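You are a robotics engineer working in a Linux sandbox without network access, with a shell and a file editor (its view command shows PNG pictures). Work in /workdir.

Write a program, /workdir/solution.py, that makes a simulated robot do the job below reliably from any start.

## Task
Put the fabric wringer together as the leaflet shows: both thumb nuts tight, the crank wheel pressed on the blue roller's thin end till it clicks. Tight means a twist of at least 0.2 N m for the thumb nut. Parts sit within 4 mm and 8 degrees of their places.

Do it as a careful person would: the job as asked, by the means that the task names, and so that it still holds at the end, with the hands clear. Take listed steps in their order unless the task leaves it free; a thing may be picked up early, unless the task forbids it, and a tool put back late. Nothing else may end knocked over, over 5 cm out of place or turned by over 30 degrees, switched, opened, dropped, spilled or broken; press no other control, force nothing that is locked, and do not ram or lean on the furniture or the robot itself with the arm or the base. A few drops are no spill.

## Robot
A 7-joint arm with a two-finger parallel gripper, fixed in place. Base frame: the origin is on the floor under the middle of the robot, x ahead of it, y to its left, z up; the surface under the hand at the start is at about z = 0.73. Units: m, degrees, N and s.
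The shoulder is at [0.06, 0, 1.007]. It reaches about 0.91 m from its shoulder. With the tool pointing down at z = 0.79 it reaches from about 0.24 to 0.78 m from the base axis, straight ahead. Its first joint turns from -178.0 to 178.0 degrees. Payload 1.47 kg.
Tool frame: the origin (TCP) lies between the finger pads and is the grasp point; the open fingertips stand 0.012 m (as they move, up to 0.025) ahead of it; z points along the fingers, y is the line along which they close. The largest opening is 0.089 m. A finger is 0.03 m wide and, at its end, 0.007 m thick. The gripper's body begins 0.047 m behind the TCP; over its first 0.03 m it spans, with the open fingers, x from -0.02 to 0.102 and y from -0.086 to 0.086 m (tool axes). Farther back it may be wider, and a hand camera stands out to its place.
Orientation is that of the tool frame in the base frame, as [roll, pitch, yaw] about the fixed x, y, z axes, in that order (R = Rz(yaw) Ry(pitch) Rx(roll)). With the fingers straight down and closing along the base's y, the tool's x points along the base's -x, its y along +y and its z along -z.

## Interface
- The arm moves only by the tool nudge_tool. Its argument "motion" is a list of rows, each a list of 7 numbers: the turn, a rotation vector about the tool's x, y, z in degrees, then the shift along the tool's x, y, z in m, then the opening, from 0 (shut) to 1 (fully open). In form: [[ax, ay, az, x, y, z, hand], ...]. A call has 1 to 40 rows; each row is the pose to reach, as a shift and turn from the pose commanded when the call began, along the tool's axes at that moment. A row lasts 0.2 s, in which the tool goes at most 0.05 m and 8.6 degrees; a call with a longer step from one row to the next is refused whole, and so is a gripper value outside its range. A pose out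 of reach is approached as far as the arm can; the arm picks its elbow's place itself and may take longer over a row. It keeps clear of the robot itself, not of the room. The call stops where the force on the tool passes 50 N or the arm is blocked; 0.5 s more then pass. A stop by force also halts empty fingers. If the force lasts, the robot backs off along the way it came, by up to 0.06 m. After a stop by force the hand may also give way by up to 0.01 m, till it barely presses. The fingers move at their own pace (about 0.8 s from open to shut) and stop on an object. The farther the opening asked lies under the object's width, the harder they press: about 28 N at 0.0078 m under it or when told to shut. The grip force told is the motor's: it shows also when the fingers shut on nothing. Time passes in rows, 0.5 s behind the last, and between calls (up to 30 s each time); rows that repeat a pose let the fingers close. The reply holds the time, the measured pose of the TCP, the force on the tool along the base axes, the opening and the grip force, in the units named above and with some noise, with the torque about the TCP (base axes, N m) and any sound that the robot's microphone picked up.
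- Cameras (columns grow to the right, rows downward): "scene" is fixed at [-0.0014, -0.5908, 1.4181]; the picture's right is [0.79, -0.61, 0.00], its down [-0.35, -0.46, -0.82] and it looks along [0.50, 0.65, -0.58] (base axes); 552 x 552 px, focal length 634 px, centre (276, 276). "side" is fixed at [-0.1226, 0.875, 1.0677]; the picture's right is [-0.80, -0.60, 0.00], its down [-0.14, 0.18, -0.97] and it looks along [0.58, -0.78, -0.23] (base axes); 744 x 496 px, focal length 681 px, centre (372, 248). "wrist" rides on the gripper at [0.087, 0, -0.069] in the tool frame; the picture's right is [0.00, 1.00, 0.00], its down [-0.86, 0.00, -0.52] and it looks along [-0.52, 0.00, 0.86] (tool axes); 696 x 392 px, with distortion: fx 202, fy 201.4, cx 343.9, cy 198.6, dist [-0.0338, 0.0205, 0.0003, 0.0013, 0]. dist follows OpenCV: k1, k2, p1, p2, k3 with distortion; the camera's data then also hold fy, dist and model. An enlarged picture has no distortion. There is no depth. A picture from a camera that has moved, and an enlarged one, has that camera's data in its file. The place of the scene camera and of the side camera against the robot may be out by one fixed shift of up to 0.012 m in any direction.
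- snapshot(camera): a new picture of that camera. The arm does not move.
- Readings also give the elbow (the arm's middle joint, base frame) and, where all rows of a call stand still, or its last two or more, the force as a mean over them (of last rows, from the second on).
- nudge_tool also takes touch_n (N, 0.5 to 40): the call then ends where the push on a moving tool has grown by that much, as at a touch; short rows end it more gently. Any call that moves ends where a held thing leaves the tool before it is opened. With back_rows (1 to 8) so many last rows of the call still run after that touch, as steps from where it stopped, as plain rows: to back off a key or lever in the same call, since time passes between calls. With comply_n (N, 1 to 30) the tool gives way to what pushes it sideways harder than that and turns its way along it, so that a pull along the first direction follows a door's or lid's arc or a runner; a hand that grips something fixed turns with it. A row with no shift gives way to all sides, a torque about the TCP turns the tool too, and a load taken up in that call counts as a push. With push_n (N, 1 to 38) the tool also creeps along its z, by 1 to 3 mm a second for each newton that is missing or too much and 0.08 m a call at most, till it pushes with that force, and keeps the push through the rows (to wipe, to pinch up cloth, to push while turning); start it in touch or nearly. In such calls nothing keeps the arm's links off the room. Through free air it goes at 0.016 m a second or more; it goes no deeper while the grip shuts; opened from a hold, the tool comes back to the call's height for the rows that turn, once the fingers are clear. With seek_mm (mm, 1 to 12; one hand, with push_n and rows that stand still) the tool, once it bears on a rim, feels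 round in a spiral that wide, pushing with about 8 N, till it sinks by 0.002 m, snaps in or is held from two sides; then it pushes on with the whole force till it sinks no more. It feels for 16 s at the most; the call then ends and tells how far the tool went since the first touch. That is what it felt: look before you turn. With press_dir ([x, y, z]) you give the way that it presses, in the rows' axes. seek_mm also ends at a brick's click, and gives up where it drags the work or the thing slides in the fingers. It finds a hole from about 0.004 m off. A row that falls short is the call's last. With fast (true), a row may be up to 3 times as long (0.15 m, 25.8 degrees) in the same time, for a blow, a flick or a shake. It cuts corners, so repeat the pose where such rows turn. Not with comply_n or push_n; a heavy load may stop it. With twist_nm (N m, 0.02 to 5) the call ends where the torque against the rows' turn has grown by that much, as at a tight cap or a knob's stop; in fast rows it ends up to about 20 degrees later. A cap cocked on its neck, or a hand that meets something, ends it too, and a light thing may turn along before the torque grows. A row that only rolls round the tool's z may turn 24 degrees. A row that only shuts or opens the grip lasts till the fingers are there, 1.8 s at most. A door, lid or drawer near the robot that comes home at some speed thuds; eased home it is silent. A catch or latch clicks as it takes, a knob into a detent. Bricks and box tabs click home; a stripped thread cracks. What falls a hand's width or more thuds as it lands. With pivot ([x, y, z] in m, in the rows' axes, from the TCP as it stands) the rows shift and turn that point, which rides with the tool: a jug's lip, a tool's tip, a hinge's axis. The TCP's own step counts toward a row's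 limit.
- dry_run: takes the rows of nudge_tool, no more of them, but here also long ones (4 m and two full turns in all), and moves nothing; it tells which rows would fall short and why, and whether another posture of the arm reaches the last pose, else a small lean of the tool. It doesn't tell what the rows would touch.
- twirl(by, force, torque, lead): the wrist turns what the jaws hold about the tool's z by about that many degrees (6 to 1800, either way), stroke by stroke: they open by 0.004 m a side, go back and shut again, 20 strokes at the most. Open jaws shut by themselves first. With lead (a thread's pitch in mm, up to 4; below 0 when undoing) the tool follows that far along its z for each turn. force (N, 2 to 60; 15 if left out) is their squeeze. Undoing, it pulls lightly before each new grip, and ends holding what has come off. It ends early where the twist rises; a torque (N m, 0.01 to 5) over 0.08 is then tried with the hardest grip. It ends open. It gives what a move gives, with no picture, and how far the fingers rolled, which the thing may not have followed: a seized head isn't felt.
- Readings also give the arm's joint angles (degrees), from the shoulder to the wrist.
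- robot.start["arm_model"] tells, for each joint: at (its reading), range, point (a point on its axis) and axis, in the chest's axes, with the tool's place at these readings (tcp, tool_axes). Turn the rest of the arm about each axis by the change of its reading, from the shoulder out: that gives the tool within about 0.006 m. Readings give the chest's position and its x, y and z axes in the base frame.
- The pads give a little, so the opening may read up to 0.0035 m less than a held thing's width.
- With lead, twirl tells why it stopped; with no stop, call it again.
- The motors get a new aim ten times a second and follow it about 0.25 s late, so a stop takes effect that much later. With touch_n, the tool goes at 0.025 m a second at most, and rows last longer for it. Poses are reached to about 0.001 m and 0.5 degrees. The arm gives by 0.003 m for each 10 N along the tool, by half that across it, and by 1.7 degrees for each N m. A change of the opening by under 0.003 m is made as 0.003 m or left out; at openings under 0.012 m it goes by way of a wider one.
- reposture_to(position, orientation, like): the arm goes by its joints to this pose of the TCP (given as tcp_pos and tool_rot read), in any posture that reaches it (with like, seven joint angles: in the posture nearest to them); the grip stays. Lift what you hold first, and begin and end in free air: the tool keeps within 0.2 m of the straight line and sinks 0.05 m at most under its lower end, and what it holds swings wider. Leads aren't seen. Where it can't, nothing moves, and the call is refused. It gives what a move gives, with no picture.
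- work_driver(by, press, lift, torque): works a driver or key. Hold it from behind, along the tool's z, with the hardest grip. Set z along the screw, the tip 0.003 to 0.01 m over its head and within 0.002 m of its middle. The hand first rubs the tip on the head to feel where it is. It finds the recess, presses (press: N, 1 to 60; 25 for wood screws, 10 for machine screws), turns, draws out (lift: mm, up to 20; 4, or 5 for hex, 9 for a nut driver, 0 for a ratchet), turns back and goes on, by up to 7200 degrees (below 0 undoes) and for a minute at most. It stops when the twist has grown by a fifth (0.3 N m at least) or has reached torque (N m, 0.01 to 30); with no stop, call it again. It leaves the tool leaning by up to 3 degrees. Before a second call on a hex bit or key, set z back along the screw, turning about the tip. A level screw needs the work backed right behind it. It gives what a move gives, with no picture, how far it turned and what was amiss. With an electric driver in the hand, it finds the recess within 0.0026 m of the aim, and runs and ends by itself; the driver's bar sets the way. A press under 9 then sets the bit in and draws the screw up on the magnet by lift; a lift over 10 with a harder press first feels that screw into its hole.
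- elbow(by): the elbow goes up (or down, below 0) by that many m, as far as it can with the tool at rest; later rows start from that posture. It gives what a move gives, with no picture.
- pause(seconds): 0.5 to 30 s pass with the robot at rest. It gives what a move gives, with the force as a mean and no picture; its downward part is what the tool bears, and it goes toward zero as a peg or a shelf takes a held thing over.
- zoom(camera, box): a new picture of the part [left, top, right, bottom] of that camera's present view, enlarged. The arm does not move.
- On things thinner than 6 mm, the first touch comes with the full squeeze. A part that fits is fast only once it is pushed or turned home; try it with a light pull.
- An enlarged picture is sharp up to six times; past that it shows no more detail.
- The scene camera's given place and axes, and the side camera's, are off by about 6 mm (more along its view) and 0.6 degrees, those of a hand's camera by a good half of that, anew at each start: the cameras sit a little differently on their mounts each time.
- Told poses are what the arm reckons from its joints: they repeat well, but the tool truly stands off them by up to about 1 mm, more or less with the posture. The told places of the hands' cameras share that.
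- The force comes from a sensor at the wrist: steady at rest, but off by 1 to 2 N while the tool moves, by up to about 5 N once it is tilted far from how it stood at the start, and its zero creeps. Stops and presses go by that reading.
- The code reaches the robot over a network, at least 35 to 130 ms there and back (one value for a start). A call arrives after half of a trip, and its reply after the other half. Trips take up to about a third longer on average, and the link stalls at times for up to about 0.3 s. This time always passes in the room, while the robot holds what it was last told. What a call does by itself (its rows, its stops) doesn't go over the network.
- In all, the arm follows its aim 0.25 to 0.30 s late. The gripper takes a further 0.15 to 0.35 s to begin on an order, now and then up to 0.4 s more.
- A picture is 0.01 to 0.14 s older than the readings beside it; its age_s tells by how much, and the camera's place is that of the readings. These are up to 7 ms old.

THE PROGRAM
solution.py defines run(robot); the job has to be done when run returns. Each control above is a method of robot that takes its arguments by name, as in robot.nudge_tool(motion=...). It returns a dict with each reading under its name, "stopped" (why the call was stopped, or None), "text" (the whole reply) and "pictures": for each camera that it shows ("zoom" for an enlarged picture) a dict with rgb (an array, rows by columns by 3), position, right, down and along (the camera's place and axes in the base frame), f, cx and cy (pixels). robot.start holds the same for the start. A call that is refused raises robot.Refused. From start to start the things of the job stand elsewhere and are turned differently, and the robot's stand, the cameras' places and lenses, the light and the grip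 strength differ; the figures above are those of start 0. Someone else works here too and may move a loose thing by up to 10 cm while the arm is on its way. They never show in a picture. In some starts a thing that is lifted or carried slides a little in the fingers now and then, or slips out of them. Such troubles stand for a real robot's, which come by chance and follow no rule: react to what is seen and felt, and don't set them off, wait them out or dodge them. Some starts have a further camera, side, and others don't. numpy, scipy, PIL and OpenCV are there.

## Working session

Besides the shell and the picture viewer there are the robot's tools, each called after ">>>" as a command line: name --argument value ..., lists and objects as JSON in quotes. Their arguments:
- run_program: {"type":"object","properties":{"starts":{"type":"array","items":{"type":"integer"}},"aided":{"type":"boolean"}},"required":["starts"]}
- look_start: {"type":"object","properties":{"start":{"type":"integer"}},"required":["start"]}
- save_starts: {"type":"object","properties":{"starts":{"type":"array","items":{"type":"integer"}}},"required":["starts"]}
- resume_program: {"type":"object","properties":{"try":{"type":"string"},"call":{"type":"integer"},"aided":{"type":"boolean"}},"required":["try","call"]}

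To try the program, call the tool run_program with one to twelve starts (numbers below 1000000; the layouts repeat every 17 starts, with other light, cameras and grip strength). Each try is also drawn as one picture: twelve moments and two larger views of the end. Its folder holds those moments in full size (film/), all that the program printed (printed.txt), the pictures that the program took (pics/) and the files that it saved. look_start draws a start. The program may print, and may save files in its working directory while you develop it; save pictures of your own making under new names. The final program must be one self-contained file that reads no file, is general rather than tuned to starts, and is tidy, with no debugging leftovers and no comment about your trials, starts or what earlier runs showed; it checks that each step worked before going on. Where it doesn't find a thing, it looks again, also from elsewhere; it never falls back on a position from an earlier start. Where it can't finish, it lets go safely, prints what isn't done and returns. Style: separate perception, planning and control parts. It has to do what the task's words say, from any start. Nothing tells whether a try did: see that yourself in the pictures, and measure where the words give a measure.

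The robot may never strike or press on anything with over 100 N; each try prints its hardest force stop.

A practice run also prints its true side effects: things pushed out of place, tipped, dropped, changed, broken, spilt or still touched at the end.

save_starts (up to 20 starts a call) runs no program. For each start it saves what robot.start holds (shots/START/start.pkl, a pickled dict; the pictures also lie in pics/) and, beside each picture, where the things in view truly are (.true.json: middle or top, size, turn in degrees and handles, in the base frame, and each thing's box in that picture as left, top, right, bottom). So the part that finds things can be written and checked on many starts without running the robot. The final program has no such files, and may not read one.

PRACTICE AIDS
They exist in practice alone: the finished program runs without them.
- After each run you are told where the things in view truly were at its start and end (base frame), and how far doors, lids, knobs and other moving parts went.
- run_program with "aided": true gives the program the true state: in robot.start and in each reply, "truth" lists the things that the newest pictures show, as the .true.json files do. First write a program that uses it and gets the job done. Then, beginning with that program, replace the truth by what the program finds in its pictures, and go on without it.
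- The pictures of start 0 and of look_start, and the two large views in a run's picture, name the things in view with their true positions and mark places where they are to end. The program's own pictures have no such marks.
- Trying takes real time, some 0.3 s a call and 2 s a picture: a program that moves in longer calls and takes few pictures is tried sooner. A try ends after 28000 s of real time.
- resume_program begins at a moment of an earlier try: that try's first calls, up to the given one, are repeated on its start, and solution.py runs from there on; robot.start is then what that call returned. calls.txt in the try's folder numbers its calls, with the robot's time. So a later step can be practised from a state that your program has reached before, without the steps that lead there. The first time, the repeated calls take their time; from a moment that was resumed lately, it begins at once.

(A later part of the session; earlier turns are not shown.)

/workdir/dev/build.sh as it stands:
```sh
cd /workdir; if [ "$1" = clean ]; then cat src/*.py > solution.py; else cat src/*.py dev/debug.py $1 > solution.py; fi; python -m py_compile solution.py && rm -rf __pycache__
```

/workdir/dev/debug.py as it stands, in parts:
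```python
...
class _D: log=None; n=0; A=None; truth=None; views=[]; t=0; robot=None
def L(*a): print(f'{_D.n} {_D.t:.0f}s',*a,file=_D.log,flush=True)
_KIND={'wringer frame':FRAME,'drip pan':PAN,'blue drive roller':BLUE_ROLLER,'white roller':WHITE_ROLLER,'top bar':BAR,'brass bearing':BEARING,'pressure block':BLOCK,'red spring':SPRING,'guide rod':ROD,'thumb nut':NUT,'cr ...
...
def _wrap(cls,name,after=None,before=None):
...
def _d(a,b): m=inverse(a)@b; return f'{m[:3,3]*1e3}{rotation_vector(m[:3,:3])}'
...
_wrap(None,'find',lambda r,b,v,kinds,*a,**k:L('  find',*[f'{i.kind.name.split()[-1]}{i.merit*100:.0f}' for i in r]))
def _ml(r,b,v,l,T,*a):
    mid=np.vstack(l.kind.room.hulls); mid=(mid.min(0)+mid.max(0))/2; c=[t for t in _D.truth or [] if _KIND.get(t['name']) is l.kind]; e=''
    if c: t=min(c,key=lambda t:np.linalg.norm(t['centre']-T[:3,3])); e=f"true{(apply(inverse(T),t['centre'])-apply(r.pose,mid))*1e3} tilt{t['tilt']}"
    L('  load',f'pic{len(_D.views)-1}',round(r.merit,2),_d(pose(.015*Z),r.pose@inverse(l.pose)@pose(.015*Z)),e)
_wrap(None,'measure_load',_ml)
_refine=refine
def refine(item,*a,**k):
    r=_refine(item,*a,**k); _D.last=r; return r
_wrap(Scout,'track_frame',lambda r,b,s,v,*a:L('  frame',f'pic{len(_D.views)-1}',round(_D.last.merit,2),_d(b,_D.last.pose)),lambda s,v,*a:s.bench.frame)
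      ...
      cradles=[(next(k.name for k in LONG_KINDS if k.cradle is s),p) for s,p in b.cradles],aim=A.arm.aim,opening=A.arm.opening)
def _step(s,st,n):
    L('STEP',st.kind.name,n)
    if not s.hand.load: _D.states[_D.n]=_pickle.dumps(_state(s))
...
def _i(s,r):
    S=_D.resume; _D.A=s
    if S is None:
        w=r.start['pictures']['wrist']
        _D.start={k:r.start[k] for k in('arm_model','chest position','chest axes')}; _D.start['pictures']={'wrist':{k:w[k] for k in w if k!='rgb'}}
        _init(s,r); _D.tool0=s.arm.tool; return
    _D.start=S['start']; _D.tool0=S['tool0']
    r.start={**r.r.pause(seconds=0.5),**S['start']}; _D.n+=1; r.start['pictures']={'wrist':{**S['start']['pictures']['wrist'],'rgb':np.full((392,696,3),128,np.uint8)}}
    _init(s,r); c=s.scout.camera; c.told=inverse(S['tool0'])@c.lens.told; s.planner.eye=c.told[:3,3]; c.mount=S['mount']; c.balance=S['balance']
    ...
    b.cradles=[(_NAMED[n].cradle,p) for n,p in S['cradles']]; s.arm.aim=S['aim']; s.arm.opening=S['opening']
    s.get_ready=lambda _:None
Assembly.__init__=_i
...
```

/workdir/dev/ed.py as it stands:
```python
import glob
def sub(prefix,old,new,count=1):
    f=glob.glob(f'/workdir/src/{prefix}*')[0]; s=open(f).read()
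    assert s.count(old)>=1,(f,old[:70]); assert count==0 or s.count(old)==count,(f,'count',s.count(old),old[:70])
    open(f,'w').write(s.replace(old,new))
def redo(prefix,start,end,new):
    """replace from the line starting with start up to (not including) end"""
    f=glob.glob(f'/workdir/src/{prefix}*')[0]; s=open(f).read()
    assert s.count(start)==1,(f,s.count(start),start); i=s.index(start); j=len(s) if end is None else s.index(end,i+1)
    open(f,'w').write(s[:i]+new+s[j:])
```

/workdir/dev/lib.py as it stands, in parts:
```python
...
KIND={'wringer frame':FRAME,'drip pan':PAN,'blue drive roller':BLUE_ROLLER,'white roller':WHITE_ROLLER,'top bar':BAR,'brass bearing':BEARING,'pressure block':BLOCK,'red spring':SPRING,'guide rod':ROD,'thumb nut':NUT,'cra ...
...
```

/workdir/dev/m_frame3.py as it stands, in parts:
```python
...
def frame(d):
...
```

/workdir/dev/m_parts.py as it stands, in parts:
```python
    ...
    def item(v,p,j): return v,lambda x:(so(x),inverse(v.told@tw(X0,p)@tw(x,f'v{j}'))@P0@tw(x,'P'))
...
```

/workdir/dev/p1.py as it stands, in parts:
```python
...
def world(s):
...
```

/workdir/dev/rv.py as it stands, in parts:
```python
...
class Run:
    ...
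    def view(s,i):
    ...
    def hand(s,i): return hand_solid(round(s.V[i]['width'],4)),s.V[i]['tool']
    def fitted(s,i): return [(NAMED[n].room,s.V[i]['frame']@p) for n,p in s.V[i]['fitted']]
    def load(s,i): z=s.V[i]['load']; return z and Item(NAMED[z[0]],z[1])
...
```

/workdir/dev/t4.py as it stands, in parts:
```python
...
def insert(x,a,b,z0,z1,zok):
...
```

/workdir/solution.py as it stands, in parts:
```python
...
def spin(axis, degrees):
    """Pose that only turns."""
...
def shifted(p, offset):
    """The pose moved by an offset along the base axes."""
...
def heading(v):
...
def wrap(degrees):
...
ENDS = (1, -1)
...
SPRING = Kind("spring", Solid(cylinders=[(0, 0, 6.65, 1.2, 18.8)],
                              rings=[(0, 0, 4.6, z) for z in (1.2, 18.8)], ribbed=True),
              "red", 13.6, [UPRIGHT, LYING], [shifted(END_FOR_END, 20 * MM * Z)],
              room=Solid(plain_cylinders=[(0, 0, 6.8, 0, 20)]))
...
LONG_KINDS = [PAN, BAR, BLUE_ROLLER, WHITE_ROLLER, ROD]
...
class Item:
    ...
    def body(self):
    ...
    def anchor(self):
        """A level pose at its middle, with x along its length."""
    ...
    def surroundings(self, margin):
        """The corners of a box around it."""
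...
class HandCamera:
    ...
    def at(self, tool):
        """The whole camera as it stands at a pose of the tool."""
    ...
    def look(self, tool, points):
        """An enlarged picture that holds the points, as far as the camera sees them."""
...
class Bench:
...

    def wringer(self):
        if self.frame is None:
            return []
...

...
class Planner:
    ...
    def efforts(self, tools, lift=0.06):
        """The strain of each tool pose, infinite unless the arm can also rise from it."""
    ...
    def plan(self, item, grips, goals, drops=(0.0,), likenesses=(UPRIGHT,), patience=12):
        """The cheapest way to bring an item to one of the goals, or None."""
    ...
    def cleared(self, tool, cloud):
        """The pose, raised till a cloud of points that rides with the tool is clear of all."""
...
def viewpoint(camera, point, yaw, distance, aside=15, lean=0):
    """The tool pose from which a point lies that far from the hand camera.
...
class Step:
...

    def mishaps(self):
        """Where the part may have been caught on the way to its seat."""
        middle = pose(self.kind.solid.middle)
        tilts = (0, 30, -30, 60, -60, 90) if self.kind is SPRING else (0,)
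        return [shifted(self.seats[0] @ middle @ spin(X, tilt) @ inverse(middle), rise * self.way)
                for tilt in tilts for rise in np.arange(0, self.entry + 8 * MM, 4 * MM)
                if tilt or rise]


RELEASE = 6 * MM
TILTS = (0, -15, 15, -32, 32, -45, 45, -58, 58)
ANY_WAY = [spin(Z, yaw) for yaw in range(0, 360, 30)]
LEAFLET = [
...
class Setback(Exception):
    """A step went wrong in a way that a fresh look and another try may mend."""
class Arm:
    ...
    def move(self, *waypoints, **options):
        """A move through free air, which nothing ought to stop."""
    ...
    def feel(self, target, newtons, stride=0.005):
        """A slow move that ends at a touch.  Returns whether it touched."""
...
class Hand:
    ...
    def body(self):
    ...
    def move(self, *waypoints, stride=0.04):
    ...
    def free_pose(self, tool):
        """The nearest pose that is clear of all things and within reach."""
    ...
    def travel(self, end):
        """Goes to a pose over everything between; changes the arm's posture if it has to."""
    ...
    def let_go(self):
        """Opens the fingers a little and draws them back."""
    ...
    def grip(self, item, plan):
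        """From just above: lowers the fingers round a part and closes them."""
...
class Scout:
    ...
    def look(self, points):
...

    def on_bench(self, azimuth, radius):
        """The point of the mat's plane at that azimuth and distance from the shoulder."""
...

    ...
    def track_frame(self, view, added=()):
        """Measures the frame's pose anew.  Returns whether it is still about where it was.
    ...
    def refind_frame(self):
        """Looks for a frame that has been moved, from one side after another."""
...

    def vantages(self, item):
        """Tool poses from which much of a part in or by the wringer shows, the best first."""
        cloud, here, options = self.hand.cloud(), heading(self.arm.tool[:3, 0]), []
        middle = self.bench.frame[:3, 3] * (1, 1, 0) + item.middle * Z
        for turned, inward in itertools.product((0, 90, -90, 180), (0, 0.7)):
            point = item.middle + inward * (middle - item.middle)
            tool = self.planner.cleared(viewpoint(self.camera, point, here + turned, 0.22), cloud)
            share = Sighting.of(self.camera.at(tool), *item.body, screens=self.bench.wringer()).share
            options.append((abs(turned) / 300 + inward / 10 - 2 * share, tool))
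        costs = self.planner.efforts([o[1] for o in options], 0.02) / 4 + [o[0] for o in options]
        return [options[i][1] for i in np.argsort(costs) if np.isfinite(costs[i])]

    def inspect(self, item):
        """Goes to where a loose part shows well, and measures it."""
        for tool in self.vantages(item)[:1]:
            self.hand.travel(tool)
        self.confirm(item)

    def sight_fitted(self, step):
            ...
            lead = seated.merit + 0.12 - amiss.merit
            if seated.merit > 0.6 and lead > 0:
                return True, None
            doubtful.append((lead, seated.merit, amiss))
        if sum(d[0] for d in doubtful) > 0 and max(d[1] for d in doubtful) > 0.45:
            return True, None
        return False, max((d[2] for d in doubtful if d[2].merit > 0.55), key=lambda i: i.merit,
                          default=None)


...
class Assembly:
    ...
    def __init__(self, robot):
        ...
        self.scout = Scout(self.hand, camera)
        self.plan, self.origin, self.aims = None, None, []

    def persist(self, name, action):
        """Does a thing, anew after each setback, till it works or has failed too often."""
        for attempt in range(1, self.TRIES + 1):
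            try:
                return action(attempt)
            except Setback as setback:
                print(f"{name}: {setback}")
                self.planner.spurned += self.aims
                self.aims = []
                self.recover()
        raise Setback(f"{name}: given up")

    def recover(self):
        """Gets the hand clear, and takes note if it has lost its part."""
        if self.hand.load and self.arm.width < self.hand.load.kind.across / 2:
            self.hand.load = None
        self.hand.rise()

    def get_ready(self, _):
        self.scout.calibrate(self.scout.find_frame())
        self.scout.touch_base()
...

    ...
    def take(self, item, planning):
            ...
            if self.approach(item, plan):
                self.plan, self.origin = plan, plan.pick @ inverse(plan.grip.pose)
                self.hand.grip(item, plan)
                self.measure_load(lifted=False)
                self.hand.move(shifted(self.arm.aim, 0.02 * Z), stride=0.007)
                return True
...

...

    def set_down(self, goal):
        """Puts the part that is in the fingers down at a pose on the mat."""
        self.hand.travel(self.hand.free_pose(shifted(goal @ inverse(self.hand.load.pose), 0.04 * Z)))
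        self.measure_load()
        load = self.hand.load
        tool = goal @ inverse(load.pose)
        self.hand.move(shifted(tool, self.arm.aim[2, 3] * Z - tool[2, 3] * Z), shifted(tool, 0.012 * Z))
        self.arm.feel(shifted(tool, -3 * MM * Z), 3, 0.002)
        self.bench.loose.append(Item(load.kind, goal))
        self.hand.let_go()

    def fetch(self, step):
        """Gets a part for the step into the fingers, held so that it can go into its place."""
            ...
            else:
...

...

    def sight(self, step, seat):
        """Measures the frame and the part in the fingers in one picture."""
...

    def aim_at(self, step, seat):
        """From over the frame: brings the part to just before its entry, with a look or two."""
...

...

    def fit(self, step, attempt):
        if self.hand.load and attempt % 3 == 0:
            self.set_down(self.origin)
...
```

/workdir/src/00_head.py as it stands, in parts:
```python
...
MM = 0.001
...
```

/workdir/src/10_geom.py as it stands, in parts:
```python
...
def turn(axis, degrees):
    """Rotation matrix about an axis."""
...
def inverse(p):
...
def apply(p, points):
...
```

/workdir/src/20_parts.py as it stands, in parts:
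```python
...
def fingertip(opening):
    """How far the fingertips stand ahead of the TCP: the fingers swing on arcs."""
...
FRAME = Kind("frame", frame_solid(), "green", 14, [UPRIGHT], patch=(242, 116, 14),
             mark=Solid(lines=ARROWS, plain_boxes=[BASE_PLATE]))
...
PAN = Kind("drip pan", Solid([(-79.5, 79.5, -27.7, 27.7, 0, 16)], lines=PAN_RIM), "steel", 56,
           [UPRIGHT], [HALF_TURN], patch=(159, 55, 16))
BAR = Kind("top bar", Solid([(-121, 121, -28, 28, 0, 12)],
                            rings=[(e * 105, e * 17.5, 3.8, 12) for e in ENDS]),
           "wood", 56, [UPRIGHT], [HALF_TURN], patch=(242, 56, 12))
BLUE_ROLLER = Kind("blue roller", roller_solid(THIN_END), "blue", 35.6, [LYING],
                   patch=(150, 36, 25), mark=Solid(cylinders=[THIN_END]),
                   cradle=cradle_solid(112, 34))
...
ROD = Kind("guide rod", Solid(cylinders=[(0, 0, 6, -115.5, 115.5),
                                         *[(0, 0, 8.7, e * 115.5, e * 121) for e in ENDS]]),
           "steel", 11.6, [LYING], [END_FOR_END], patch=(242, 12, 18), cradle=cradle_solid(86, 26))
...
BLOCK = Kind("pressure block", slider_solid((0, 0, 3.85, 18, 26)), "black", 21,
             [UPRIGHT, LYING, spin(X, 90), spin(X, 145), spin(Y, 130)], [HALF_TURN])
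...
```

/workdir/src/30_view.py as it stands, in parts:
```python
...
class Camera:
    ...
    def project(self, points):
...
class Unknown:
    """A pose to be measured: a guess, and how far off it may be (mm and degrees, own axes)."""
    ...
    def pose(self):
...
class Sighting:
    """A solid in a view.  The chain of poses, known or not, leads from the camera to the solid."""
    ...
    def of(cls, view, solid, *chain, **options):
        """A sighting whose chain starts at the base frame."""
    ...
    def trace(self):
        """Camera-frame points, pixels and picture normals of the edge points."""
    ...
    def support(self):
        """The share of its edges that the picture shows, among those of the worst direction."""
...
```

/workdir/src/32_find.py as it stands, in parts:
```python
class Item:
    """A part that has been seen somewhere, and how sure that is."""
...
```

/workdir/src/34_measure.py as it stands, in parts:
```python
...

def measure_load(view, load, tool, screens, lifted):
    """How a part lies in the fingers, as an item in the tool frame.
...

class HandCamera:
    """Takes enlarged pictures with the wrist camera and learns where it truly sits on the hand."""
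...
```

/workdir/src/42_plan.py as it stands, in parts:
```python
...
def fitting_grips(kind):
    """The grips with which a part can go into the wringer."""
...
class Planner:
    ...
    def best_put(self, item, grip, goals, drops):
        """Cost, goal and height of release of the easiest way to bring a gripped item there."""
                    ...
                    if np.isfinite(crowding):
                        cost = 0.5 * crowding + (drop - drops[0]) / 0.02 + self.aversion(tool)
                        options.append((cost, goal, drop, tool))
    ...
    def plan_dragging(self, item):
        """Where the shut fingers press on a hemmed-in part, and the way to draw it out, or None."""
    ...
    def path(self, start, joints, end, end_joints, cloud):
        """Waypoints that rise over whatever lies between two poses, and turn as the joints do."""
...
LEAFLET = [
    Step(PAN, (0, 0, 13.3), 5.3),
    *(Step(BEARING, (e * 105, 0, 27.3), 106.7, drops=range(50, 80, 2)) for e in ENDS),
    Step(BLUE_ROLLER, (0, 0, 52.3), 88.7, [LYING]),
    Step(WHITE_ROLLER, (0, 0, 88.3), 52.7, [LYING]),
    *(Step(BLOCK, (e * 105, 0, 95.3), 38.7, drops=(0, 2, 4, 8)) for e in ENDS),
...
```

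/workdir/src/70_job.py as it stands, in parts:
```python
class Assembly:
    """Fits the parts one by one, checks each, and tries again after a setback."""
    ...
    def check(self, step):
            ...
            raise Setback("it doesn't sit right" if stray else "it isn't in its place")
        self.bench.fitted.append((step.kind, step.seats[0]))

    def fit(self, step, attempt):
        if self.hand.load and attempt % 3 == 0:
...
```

View /workdir/dev/m.png

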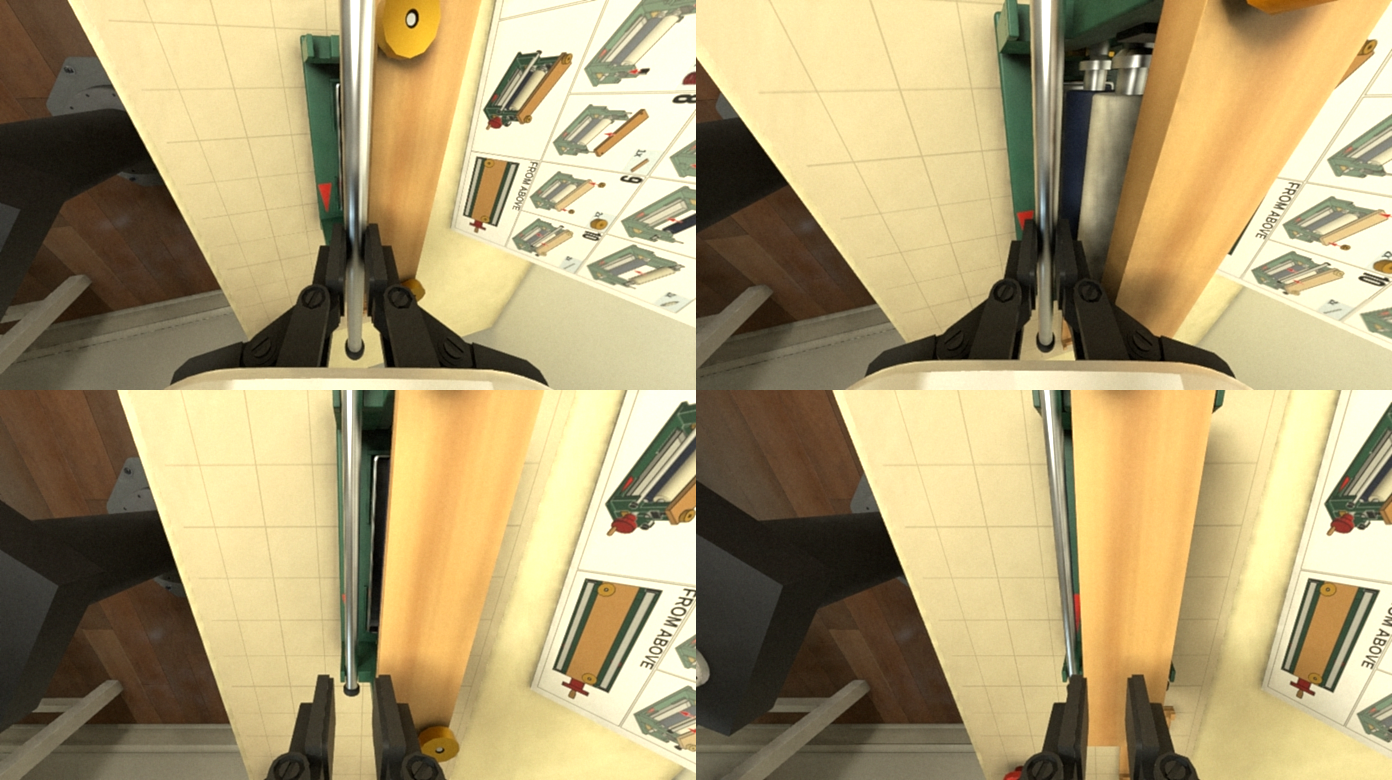

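```bash
cd /workdir && cat dev/slides.py | cut -c1-220; cat > /tmp/r.py <<'EOF'
import sys; sys.argv=['x']
exec(open('/workdir/dev/p1.py').read().split("if __name__")[0])
for s in (15,0,12):
    B,P=world(s); B.loose=[]; B.fitted=[(st.kind,st.seats[0]) for st in LEAFLET[:12]]
    for st in LEAFLET[12:14]:
        for g in fitting_grips(ROD):
            out=[]
            for seat in st.seats:
                c,goal,d=P.best_put(None,g,[B.frame@seat],st.drops)
                out.append(f'{c:.1f}/{d*1e3:.0f}' if np.isfinite(c) else '-')
            print(s,g.cost,*out)
EOF
OMP_NUM_THREADS=1 python /tmp/r.py
```

```text
exec(open('/workdir/dev/rv.py').read())
for d in sys.argv[1:]:
    d=d.rstrip('/').split('/')[-1]
    V=pickle.load(open(f'/workdir/runs/{d}/views.pkl','rb'))
    for i,z in enumerate(V):
        if z['load'] is None or not z['truth'] or z['by'] not in('sight','measure_load'): continue
        it=Item(NAMED[z['load'][0]],z['load'][1]); T=z['tool']
        ts=[t for t in z['truth'] if KIND.get(t['name']) is it.kind]
        if not ts: continue
        t=min(ts,key=lambda t:np.linalg.norm(t['centre']-T[:3,3]))
        after=V[i+1]['load'] if i+1<len(V) and V[i+1]['load'] and V[i+1]['load'][0]==z['load'][0] else None
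        first=not(i and V[i-1]['load'])
        mid=np.vstack(it.kind.room.hulls); mid=(mid.min(0)+mid.max(0))/2
        e=(apply(inverse(T),t['centre'])-apply(it.pose,mid))*1e3
        if first and (np.abs(e).max()>2 or t['tilt']>2): print(d,i,it.kind.name,'true-before',e,'tilt',t['tilt'],'tooltilt',round(angle_between(T[:3,2],-Z)))
15 0.0 - - - - - - - - 5.2/74 4.5/76
15 0.3 - - - - - - - 2.7/22 3.5/52 4.3/74
15 0.0 - - - - - - - - 5.3/74 4.6/76
15 0.3 - - - - - - - 2.8/22 3.6/52 4.4/74
15 0.0 3.0/24 2.9/26 2.5/28 4.4/78 - 1.7/24 4.1/72 3.2/54 4.2/74 4.3/76
15 0.3 1.8/0 2.1/6 2.2/24 1.9/26 4.3/76 1.5/22 1.6/22 1.6/22 3.1/52 4.2/74
15 0.0 4.1/24 3.7/26 3.0/28 4.6/78 - 1.9/24 4.3/72 3.4/54 4.3/74 4.5/76
15 0.3 2.6/0 2.6/6 2.8/24 2.3/26 4.5/76 1.7/22 1.7/22 1.8/22 3.3/52 4.3/74
0 0.0 1.9/24 1.9/26 2.1/28 4.5/78 - 1.7/24 4.2/72 3.3/54 4.2/74 4.3/76
0 0.3 0.7/0 1.0/6 1.8/24 1.9/26 4.4/76 1.6/22 1.6/22 1.6/22 3.1/52 4.1/74
0 0.0 2.0/24 2.0/26 2.2/28 4.6/78 - 1.8/24 4.3/72 3.4/54 4.3/74 4.4/76
0 0.3 0.8/0 1.1/6 1.9/24 2.0/26 4.5/76 1.7/22 1.7/22 1.8/22 3.3/52 4.3/74
0 0.0 3.1/24 3.0/26 2.8/28 4.4/78 - 1.7/24 4.1/72 3.2/54 4.2/74 4.3/76
0 0.3 1.9/0 2.2/6 2.5/24 2.1/26 4.3/76 1.5/22 1.6/22 1.6/22 3.1/52 4.1/74
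0 0.0 3.8/24 3.6/26 3.7/28 4.7/78 - 1.9/24 4.3/72 3.4/54 4.4/74 4.5/76
0 0.3 - 2.5/6 3.5/24 2.6/26 4.6/76 1.8/22 1.8/22 1.8/22 3.3/52 4.3/74
12 0.0 2.3/24 2.5/26 2.7/28 5.5/78 - 3.1/24 5.7/72 4.9/54 - -
12 0.3 1.1/0 1.5/6 2.4/24 2.7/26 5.6/76 2.9/22 3.0/22 3.2/22 - -
12 0.0 1.7/24 1.8/26 1.9/28 4.3/78 - 1.6/24 4.0/72 3.1/54 4.0/74 4.1/76
12 0.3 0.5/0 0.8/6 1.6/24 1.8/26 4.2/76 1.5/22 1.5/22 1.5/22 3.0/52 4.0/74
12 0.0 2.3/24 2.4/26 2.6/28 5.3/78 - 2.7/24 5.3/72 4.5/54 5.6/74 -
12 0.3 1.0/0 1.4/6 2.3/24 2.6/26 5.3/76 2.6/22 2.7/22 2.8/22 4.5/52 -
12 0.0 1.7/24 1.8/26 1.9/28 4.3/78 - 1.6/24 4.0/72 3.1/54 4.0/74 4.1/76
12 0.3 0.5/0 0.8/6 1.7/24 1.8/26 4.2/76 1.5/22 1.5/22 1.5/22 3.0/52 4.0/74
```

```bash
cd /workdir && cat > /tmp/e.py <<'EOF'
import sys; sys.path.insert(0,'dev')
from ed import *
sub('42','(drop - drops[0]) / 0.02','(drop - drops[0]) / 0.01')
redo('34','def measure_load(','class HandCamera','''def in_fingers(view, load, tool, screens, spread, starts):
    """A held part's best fit, in the tool frame, from starts that are shifted in x, z and tilt."""
    pads = pose((fingertip(load.kind.across) - 5 * MM) * Z)
    best, lead = None, 0.1
    for x, z, tilt in [(0, 0, 0), *starts]:
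        unknown = Unknown(pads @ pose((x * MM, 0, z * MM), turn(Y, tilt)), spread)
        sighting = Sighting.of(view, load.kind.solid, tool, unknown, inverse(pads) @ load.pose,
                               screens=screens)
        fit([sighting], 3 * MM)
        found = Item(load.kind, unknown.pose @ inverse(pads) @ load.pose, sighting.support())
        if best is None or found.merit > best.merit + lead:
            best, lead = found, 0.03 if best else lead
        if best.merit > 0.8:
            break
    return best


def as_gripped(view, load, tool, screens):
    """How a part lies in the fingers that have just closed on it; its height is still known."""
    return in_fingers(view, load, tool, screens, (2.5, 0.6, 0.2, 0.3, 0.3, 1),
                      [(x, 0, 0) for x in (-4, 4, -8, 8, -12, 12)])


def as_carried(view, load, tool, screens):
    """How a part lies in the fingers now, and by how much its edges seem to have slid.

    One picture shows well that it has slid, but hardly whether along or across the fingers.
    """
    starts = itertools.product((0, 4, -4), (0, 4, -4, 8), (0, -6, 6, -15, 15))
    found = in_fingers(view, load, tool, screens, (3, 0.3, 3, 0.3, 4, 0.3), list(starts)[1:])
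    sighting = Sighting.of(view, load.kind.solid, tool @ load.pose, screens=screens)
    points, pixels, normals = sighting.trace()
    moved = view.project(apply(tool @ found.pose, sighting.points)) - pixels
    slides = np.abs((moved * normals).sum(axis=1)) * points[:, 2] / view.focal
    return found, slides.max(initial=0)


''')
EOF
python /tmp/e.py; cat > dev/slides.py <<'EOF'
exec(open('/workdir/dev/rv.py').read())
for d in sys.argv[1:]:
    R=Run(d); ref=None; out=[]
    for i,z in enumerate(R.V):
        if z['load'] is None:
            if out: print(d,*out,flush=True)
            ref=None; out=[]; continue
        v=R.view(i); T=z['tool']; scr=[R.hand(i),(FRAME.solid,z['frame']),*R.fitted(i)]; it=R.load(i)
        ts=[t for t in z['truth'] or [] if KIND.get(t['name']) is it.kind]
        c=apply(inverse(T),min(ts,key=lambda t:np.linalg.norm(t['centre']-T[:3,3]))['centre']) if ts else np.zeros(3)
        if ref is None: ref=as_gripped(v,it,T,scr); c0=c; out=[i,it.kind.name.split()[-1],f'{ref.merit:.2f}']; continue
        t0=time.time(); f,s=as_carried(v,ref,T,scr); e=(c-c0)*1e3
        st=in_fingers(v,ref,T,scr,(0.15,0.3,0.1,0,0,0.2),[])
        out.append(f'| {s*1e3:.1f} m{st.merit:.2f}>{f.merit:.2f}'+(f' TRUE({e[0]:.0f},{e[2]:.0f})' if np.linalg.norm(e)>2 else ''))
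    if out: print(d,*out)
EOF
OMP_NUM_THREADS=1 python dev/slides.py 026_start15 024_start0 023_start0 023_start5 023_start9 023_start15 2>&1 | cut -c1-170
```

```text
026_start15 3 block 0.89 | 0.6 m0.87>0.86 | 1.1 m0.91>0.89
026_start15 8 spring 0.91 | 0.2 m0.76>0.91 | 0.3 m0.87>0.91
026_start15 13 spring 0.86 | 0.6 m0.90>0.90 | 0.2 m0.90>0.91
026_start15 18 bar 0.96 | 1.3 m0.93>0.95 | 1.3 m0.96>0.97
026_start15 23 nut 0.83 | 0.3 m0.75>0.74 | 0.2 m0.83>0.88
026_start15 28 nut 0.98 | 0.5 m0.97>0.98 | 0.6 m0.98>0.98
026_start15 33 rod 0.83 | 0.7 m0.77>0.77 | 0.2 m0.72>0.73
026_start15 38 rod 0.68 | 2.7 m0.35>0.76 TRUE(-4,-0) | 3.0 m0.35>0.77 TRUE(-3,-0)
026_start15 44 wheel 0.79 | 1.1 m0.90>0.96 | 1.0 m0.65>0.82
024_start0 1 bar 0.90 | 0.6 m0.89>0.89 | 0.8 m0.90>0.90
024_start0 6 nut 0.94 | 0.3 m0.91>0.95 | 0.7 m0.77>0.82 | 0.6 m0.94>0.94 | 0.3 m0.89>0.96
024_start0 13 nut 0.99 | 0.6 m0.92>0.98 | 0.7 m0.94>0.94
024_start0 18 rod 0.86 | 0.6 m0.46>0.75 | 0.8 m0.47>0.59
024_start0 23 rod 0.66 | 0.4 m0.75>0.81 | 0.5 m0.58>0.81
024_start0 28 wheel 0.88 | 0.3 m0.95>0.94 | 0.8 m0.62>0.93
023_start0 9 pan 0.63 | 0.4 m0.63>0.64
023_start0 13 bearing 0.87 | 0.7 m0.88>0.87
023_start0 17 bearing 0.91 | 0.8 m0.92>0.93
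023_start0 21 roller 0.89 | 0.6 m0.69>0.91
023_start0 25 roller 0.74 | 0.8 m0.69>0.86
023_start0 31 block 0.88
023_start0 33 block 0.92 | 0.4 m0.87>0.88
023_start0 37 block 0.90 | 0.4 m0.92>0.87
023_start0 41 spring 0.88 | 0.6 m0.80>0.87 | 0.1 m0.92>0.92 | 0.4 m0.82>0.88 | 0.2 m0.90>0.93 | 0.3 m0.86>0.91 | 0.3 m0.90>0.94 | 0.1 m0.94>0.94 | 0.3 m0.89>0.91 | 0.2 m0
023_start0 67 spring 0.80 | 2.4 m0.79>0.93
023_start0 71 spring 0.81
023_start0 73 spring 0.86 | 0.3 m0.94>0.95
023_start0 77 bar 0.90 | 0.9 m0.70>0.89
023_start5 9 pan 0.57 | 1.7 m0.75>0.77
023_start5 14 bearing 0.95 | 0.3 m0.86>0.88
023_start5 20 bearing 0.94 | 0.7 m0.72>0.90
023_start5 24 roller 0.80 | 0.3 m0.89>0.88
023_start5 28 roller 0.59 | 0.4 m0.64>0.70
023_start5 32 block 0.90 | 0.5 m0.88>0.90
023_start5 36 block 0.79 | 0.4 m0.78>0.78
023_start5 40 spring 0.84 | 2.3 m0.78>0.90 | 2.3 m0.58>0.86 TRUE(4,-1) | 2.3 m0.27>0.88 TRUE(4,-2) | 1.7 m0.36>0.77 TRUE(4,-3) | 3.6 m0.32>0.81 TRUE(4,-3) | 0.7 m0.56>0.6
023_start5 67 spring 0.96
023_start5 69 spring 0.78 | 2.8 m0.81>0.86
023_start5 73 spring 0.79
023_start5 75 spring 0.87 | 0.1 m0.85>0.87
023_start5 79 bar 0.93 | 1.9 m0.96>0.97
023_start9 12 pan 0.45 | 1.4 m0.49>0.72
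023_start15 9 pan 0.61 | 9.5 m0.41>0.64
023_start15 13 bearing 0.88 | 0.4 m0.91>0.92
023_start15 19 bearing 0.88 | 0.5 m0.89>0.89
023_start15 23 roller 0.63 | 5.8 m0.59>0.82
023_start15 27 roller 0.79 | 0.2 m0.86>0.82 | 1.9 m0.44>0.77 TRUE(-1,3) | 2.0 m0.26>0.75 TRUE(-1,3)
023_start15 33 block 0.90 | 0.5 m0.90>0.86
```

```bash
cd /workdir && cat > /tmp/e.py <<'EOF'
import sys; sys.path.insert(0,'dev')
from ed import *
redo('34','def in_fingers(','def as_gripped','''def in_fingers(view, load, tool, screens, spread, starts=()):
    """A held part's best fit, in the tool frame, from starts that are shifted in x, z and tilt."""
    pads = pose((fingertip(load.kind.across) - 5 * MM) * Z)

    def fitted(x, z, tilt):
        unknown = Unknown(pads @ pose((x * MM, 0, z * MM), turn(Y, tilt)), spread)
        sighting = Sighting.of(view, load.kind.solid, tool, unknown, inverse(pads) @ load.pose,
                               screens=screens)
        fit([sighting], 3 * MM)
        return Item(load.kind, unknown.pose @ inverse(pads) @ load.pose, sighting.support())

    best, lead = fitted(0, 0, 0), 0.1
    for start in starts:
        if best.merit > 0.8:
            break
        other = fitted(*start)
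        if other.merit > best.merit + lead:
            best, lead = other, 0.03
    return best


''')
redo('34','def as_carried(','class HandCamera','''def as_carried(view, load, tool, screens):
    """How a part lies in the fingers now, and whether it has slid.

    One picture shows well that it has slid, but hardly whether along or across the fingers.
    """
    steady = in_fingers(view, load, tool, screens, (0.15, 0.3, 0, 0, 0, 0.2))
    if steady.merit > 0.8:
        return steady, False
    free = in_fingers(view, load, tool, screens, (3, 0.3, 3, 0.3, 4, 0.3),
                      itertools.product((0, 4, -4), (0, 4, -4, 8), (0, -6, 6, -15, 15)))
    sighting = Sighting.of(view, load.kind.solid, tool @ load.pose, screens=screens)
    points, pixels, normals = sighting.trace()
    moved = view.project(apply(tool @ free.pose, sighting.points)) - pixels
    slides = np.abs((moved * normals).sum(axis=1)) * points[:, 2] / view.focal
    slid = slides.max(initial=0) > 1.3 * MM and free.merit > steady.merit + 0.15
    return free if slid else steady, slid


''')
redo('70','    def persist(','    def get_ready','''    def persist(self, name, action):
        """Does a thing, anew after each setback, till it works or has failed too often."""
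        for self.attempt in range(1, self.TRIES + 1):
            try:
                return action()
            except Setback as setback:
                print(f"{name}: {setback}")
                self.recover()
        raise Setback(f"{name}: given up")

    def recover(self):
        """Gets the hand clear.  Takes note that it has lost its part, or else of where it failed."""
        if self.hand.load and self.arm.width < self.hand.load.kind.across / 2:
            self.hand.load = None
        else:
            self.planner.spurned += self.aims
        self.aims = []
        self.hand.rise()

''')
sub('70','self.plan, self.origin, self.aims = None, None, []','self.plan, self.origin, self.aims, self.attempt = None, None, [], 0')
sub('70','def get_ready(self, _):','def get_ready(self):')
sub('70','''                self.plan, self.origin = plan, plan.pick @ inverse(plan.grip.pose)
                self.hand.grip(item, plan)
                self.measure_load(lifted=False)
''','''                self.plan = plan
                if self.origin is None or not self.bench.in_frame(item):
                    self.origin = plan.pick @ inverse(plan.grip.pose)
                self.hand.grip(item, plan)
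                self.hand.load = as_gripped(*self.scout.look_at_load())
''')
redo('70','    def measure_load(','    def fetch','''    def set_down(self, goal):
        """Puts the part that is in the fingers down at a pose on the mat."""
        self.hand.travel(self.hand.free_pose(shifted(goal @ inverse(self.hand.load.pose), 0.04 * Z)))
        self.hand.load, _ = as_carried(*self.scout.look_at_load())
        tool = goal @ inverse(self.hand.load.pose)
        self.hand.move(shifted(tool, self.arm.aim[2, 3] * Z - tool[2, 3] * Z), shifted(tool, 0.012 * Z))
        self.arm.feel(shifted(tool, -6 * MM * Z), 3, 0.002)
        self.bench.loose.append(Item(self.hand.load.kind, goal))
        self.hand.let_go()

''')
redo('70','    def sight(','    def aim_at','''    def watch_load(self, points=()):
        """Takes a picture of the load and the points.  A part that has slid is put back."""
        view, *holding = self.scout.look_at_load(points)
        self.hand.load, slid = as_carried(view, *holding)
        if slid and self.attempt <= 3:
            self.aims = []
            self.set_down(self.origin)
            raise Setback("it has slid in the fingers")
        return view

    def sight(self, step, seat):
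        """Measures the frame and the part in the fingers in one picture."""
        view = self.watch_load(Item(step.kind, self.bench.frame @ seat).surroundings(0.05))
        if not self.scout.track_frame(view):
            self.scout.refind_frame()
            raise Setback("the frame has been moved")

''')
sub('70','''            self.measure_load()
        else:''','''            self.watch_load()
        else:''')
sub('70','''    def fit(self, step, attempt):
        if self.hand.load and attempt % 3 == 0:''','''    def fit(self, step):
        if self.hand.load and self.attempt % 3 == 0:''')
sub('60','''    def on_bench(''','''    def look_at_load(self, points=()):
        """A view of the load and the points, the load, the tool's pose and what may hide them."""
        load, tool = self.hand.load, self.arm.tool
        view = self.look([*apply(tool, load.surroundings(0.012)), *points])
        return view, load, tool, [self.hand.body(), *self.bench.wringer()]

    def on_bench(''')
sub('42','''    def wringer(self):''','''    def in_frame(self, item):
        middle = apply(inverse(self.frame), item.middle)
        return bool((np.abs(middle[:2]) < FRAME.solid.bounds[1, :2] + 0.01).all())

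    def wringer(self):''')
redo('60','    def vantages(','    def inspect','''    def vantages(self, item):
        """Tool poses from which much of a part in or by the wringer shows, the best first."""
        cloud, here, options = self.hand.cloud(), heading(self.arm.tool[:3, 0]), []
        middle = self.bench.frame[:3, 3] * (1, 1, 0) + item.middle * Z
        if item.kind in LONG_KINDS:
            across = heading(item.anchor()[:3, 1])
            stands = itertools.product((across, across + 180), (0,), (28, 12, -15))
        else:
            stands = itertools.product(here + np.array([0, 90, -90, 180]), (0, 0.7), (15,))
        for yaw, inward, aside in stands:
            point = item.middle + inward * (middle - item.middle)
            tool = self.planner.cleared(viewpoint(self.camera, point, yaw, 0.22, aside), cloud)
            share = Sighting.of(self.camera.at(tool), *item.body, screens=self.bench.wringer()).share
            options.append((abs(wrap(yaw - here)) / 300 + inward / 10 - aside / 200 - 2 * share, tool))
        costs = self.planner.efforts([o[1] for o in options], 0.02) / 4 + [o[0] for o in options]
        return [options[i][1] for i in np.argsort(costs) if np.isfinite(costs[i])]

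''')
redo('42','    def mishaps(','\n\nRELEASE','''    def mishaps(self):
        """Where the part may have been caught on the way to its seat."""
        seat, middle = self.seats[0], pose(self.kind.solid.middle)
        tilts = (0, 30, -30, 60, -60, 90) if self.kind is SPRING else (0,)
        caught = [shifted(seat @ middle @ spin(X, tilt) @ inverse(middle), rise * self.way)
                  for tilt in tilts for rise in np.arange(0, self.entry + 8 * MM, 4 * MM)
                  if tilt or rise]
        if self.kind is ROD:
            caught += [pose(seat[:3, 3] + (e * 7 * MM, 0, 4 * MM), turn(Y, 2 * e) @ seat[:3, :3])
                       for e in ENDS]
        return caught
''')
sub('60','''            if seated.merit > 0.6 and lead > 0:
                return True, None
            doubtful.append((lead, seated.merit, amiss))
''','''            doubtful.append((lead, seated.merit, amiss))
            if seated.merit > 0.6 and sum(d[0] for d in doubtful) > 0:
                return True, None
''')
s=open('dev/debug.py').read()
i=s.index('def _ml('); j=s.index('_refine=refine')
s=s[:i]+'''def _ml(r,b,v,l,T,*a):
    slid=''
    if isinstance(r,tuple): r,slid=r; slid='SLID' if slid else ''
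    mid=np.vstack(l.kind.room.hulls); mid=(mid.min(0)+mid.max(0))/2; c=[t for t in _D.truth or [] if _KIND.get(t['name']) is l.kind]; e=''
    if c: t=min(c,key=lambda t:np.linalg.norm(t['centre']-T[:3,3])); e=f"true{(apply(inverse(T),t['centre'])-apply(r.pose,mid))*1e3} tilt{t['tilt']}"
    L('  load',f'pic{len(_D.views)-1}',round(r.merit,2),_d(pose(.015*Z),r.pose@inverse(l.pose)@pose(.015*Z)),e,slid)
_wrap(None,'as_gripped',_ml); _wrap(None,'as_carried',_ml)
'''+s[j:]
s=s.replace("def _step(s,st,n):\n    L('STEP',st.kind.name,n)","def _step(s,st):\n    L('STEP',st.kind.name,s.attempt)").replace("s.get_ready=lambda _:None","s.get_ready=lambda:None")
open('dev/debug.py','w').write(s)
EOF
python /tmp/e.py && bash dev/build.sh && python -m pyflakes solution.py 2>&1 | head
```

```text
python3.13: No module named pyflakes
```

```bash
cd /workdir && cat > /tmp/e.py <<'EOF'
import sys; sys.path.insert(0,'dev')
from ed import *
sub('70','''        self.bench.fitted.append((step.kind, step.seats[0]))
''','''        self.bench.fitted.append((step.kind, step.seats[0]))
        self.origin = None
''')
EOF
python /tmp/e.py && bash dev/build.sh && cat > /tmp/t.py <<'EOF'
import sys; sys.argv=['x']
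exec(open('/workdir/dev/p1.py').read().split("if __name__")[0])
B,P=world(15)
for k in (BAR,BLOCK,BLUE_ROLLER,PAN):
    it=[i for i in B.loose if i.kind is k][0]; t0=time.time(); r=P.plan_dragging(it); print(k.name,r and (r[0][:3,3],r[1]),time.time()-t0,B.in_frame(it))
st=pickle.load(open('/workdir/shots/15/start.pkl','rb'))
class Rb: start=st
A=Assembly(Rb); A.bench.__dict__.update(B.__dict__)
for n in (0,3,9,12,13):
    A.bench.fitted=[(s.kind,s.seats[0]) for s in LEAFLET[:n]]; s=LEAFLET[n]
    V=A.scout.vantages(Item(s.kind,B.frame@s.seats[0])); print(s.kind.name,[(apply(inverse(B.frame),apply(v,P.eye))*1e3).round() for v in V[:3]],len(s.mishaps()))
EOF
OMP_NUM_THREADS=1 python /tmp/t.py
```

```text
top bar (array([0.11, 0.64, 0.78]), array([ 0.03, -0.03,  0.  ])) 0.25273942947387695 False
pressure block (array([0.3 , 0.32, 0.79]), array([0.04, 0.  , 0.  ])) 0.14554286003112793 False
blue roller (array([0.19, 0.7 , 0.81]), array([-0.01, -0.04,  0.  ])) 0.20476746559143066 False
drip pan (array([0.59, 0.23, 0.78]), array([-0.03,  0.02,  0.  ])) 0.17498087882995605 False
drip pan [array([  0.,  46., 236.]), array([  0., 104., 215.]), array([  -0., -104.,  215.])] 3
blue roller [array([ 10.,  46., 267.]), array([ 10., 104., 246.]), array([ 10., -57., 265.])] 24
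top bar [array([  0., 104., 334.]), array([  0.,  46., 355.]), array([  0., -57., 352.])] 8
guide rod [array([  0., 149., 264.]), array([  0.,  92., 285.]), array([  0., -11., 283.])] 6
guide rod [array([  0.,   1., 285.]), array([  0.,  58., 264.]), array([   0., -102.,  283.])] 6
```

```bash
cd /workdir && cat > /tmp/e.py <<'EOF'
import sys; sys.path.insert(0,'dev')
from ed import *
sub('60','''            across = heading(item.anchor()[:3, 1])
            stands = itertools.product((across, across + 180), (0,), (28, 12, -15))
''','''            yaws = heading(item.anchor()[:3, 1]) + np.array([0, -25, 25, 180, 155, 205])
            stands = itertools.product(yaws, (0,), (26, 10, -3))
''')
EOF
python /tmp/e.py && bash dev/build.sh && OMP_NUM_THREADS=1 python /tmp/t.py | tail -5
```

```text
drip pan [array([-41., -88., 219.]), array([-16., -35., 238.]), array([-41.,  88., 219.])] 3
blue roller [array([ -7., -35., 269.]), array([-32., -88., 250.]), array([ 10., -11., 272.])] 24
top bar [array([-41., -88., 337.]), array([-16., -35., 356.]), array([-41.,  88., 337.])] 8
guide rod [array([-16.,  81., 287.]), array([  0.,  84., 287.]), array([-41., 133., 268.])] 6
guide rod [array([-16., -80., 287.]), array([ -41., -133.,  268.]), array([-16., -10., 287.])] 6
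```

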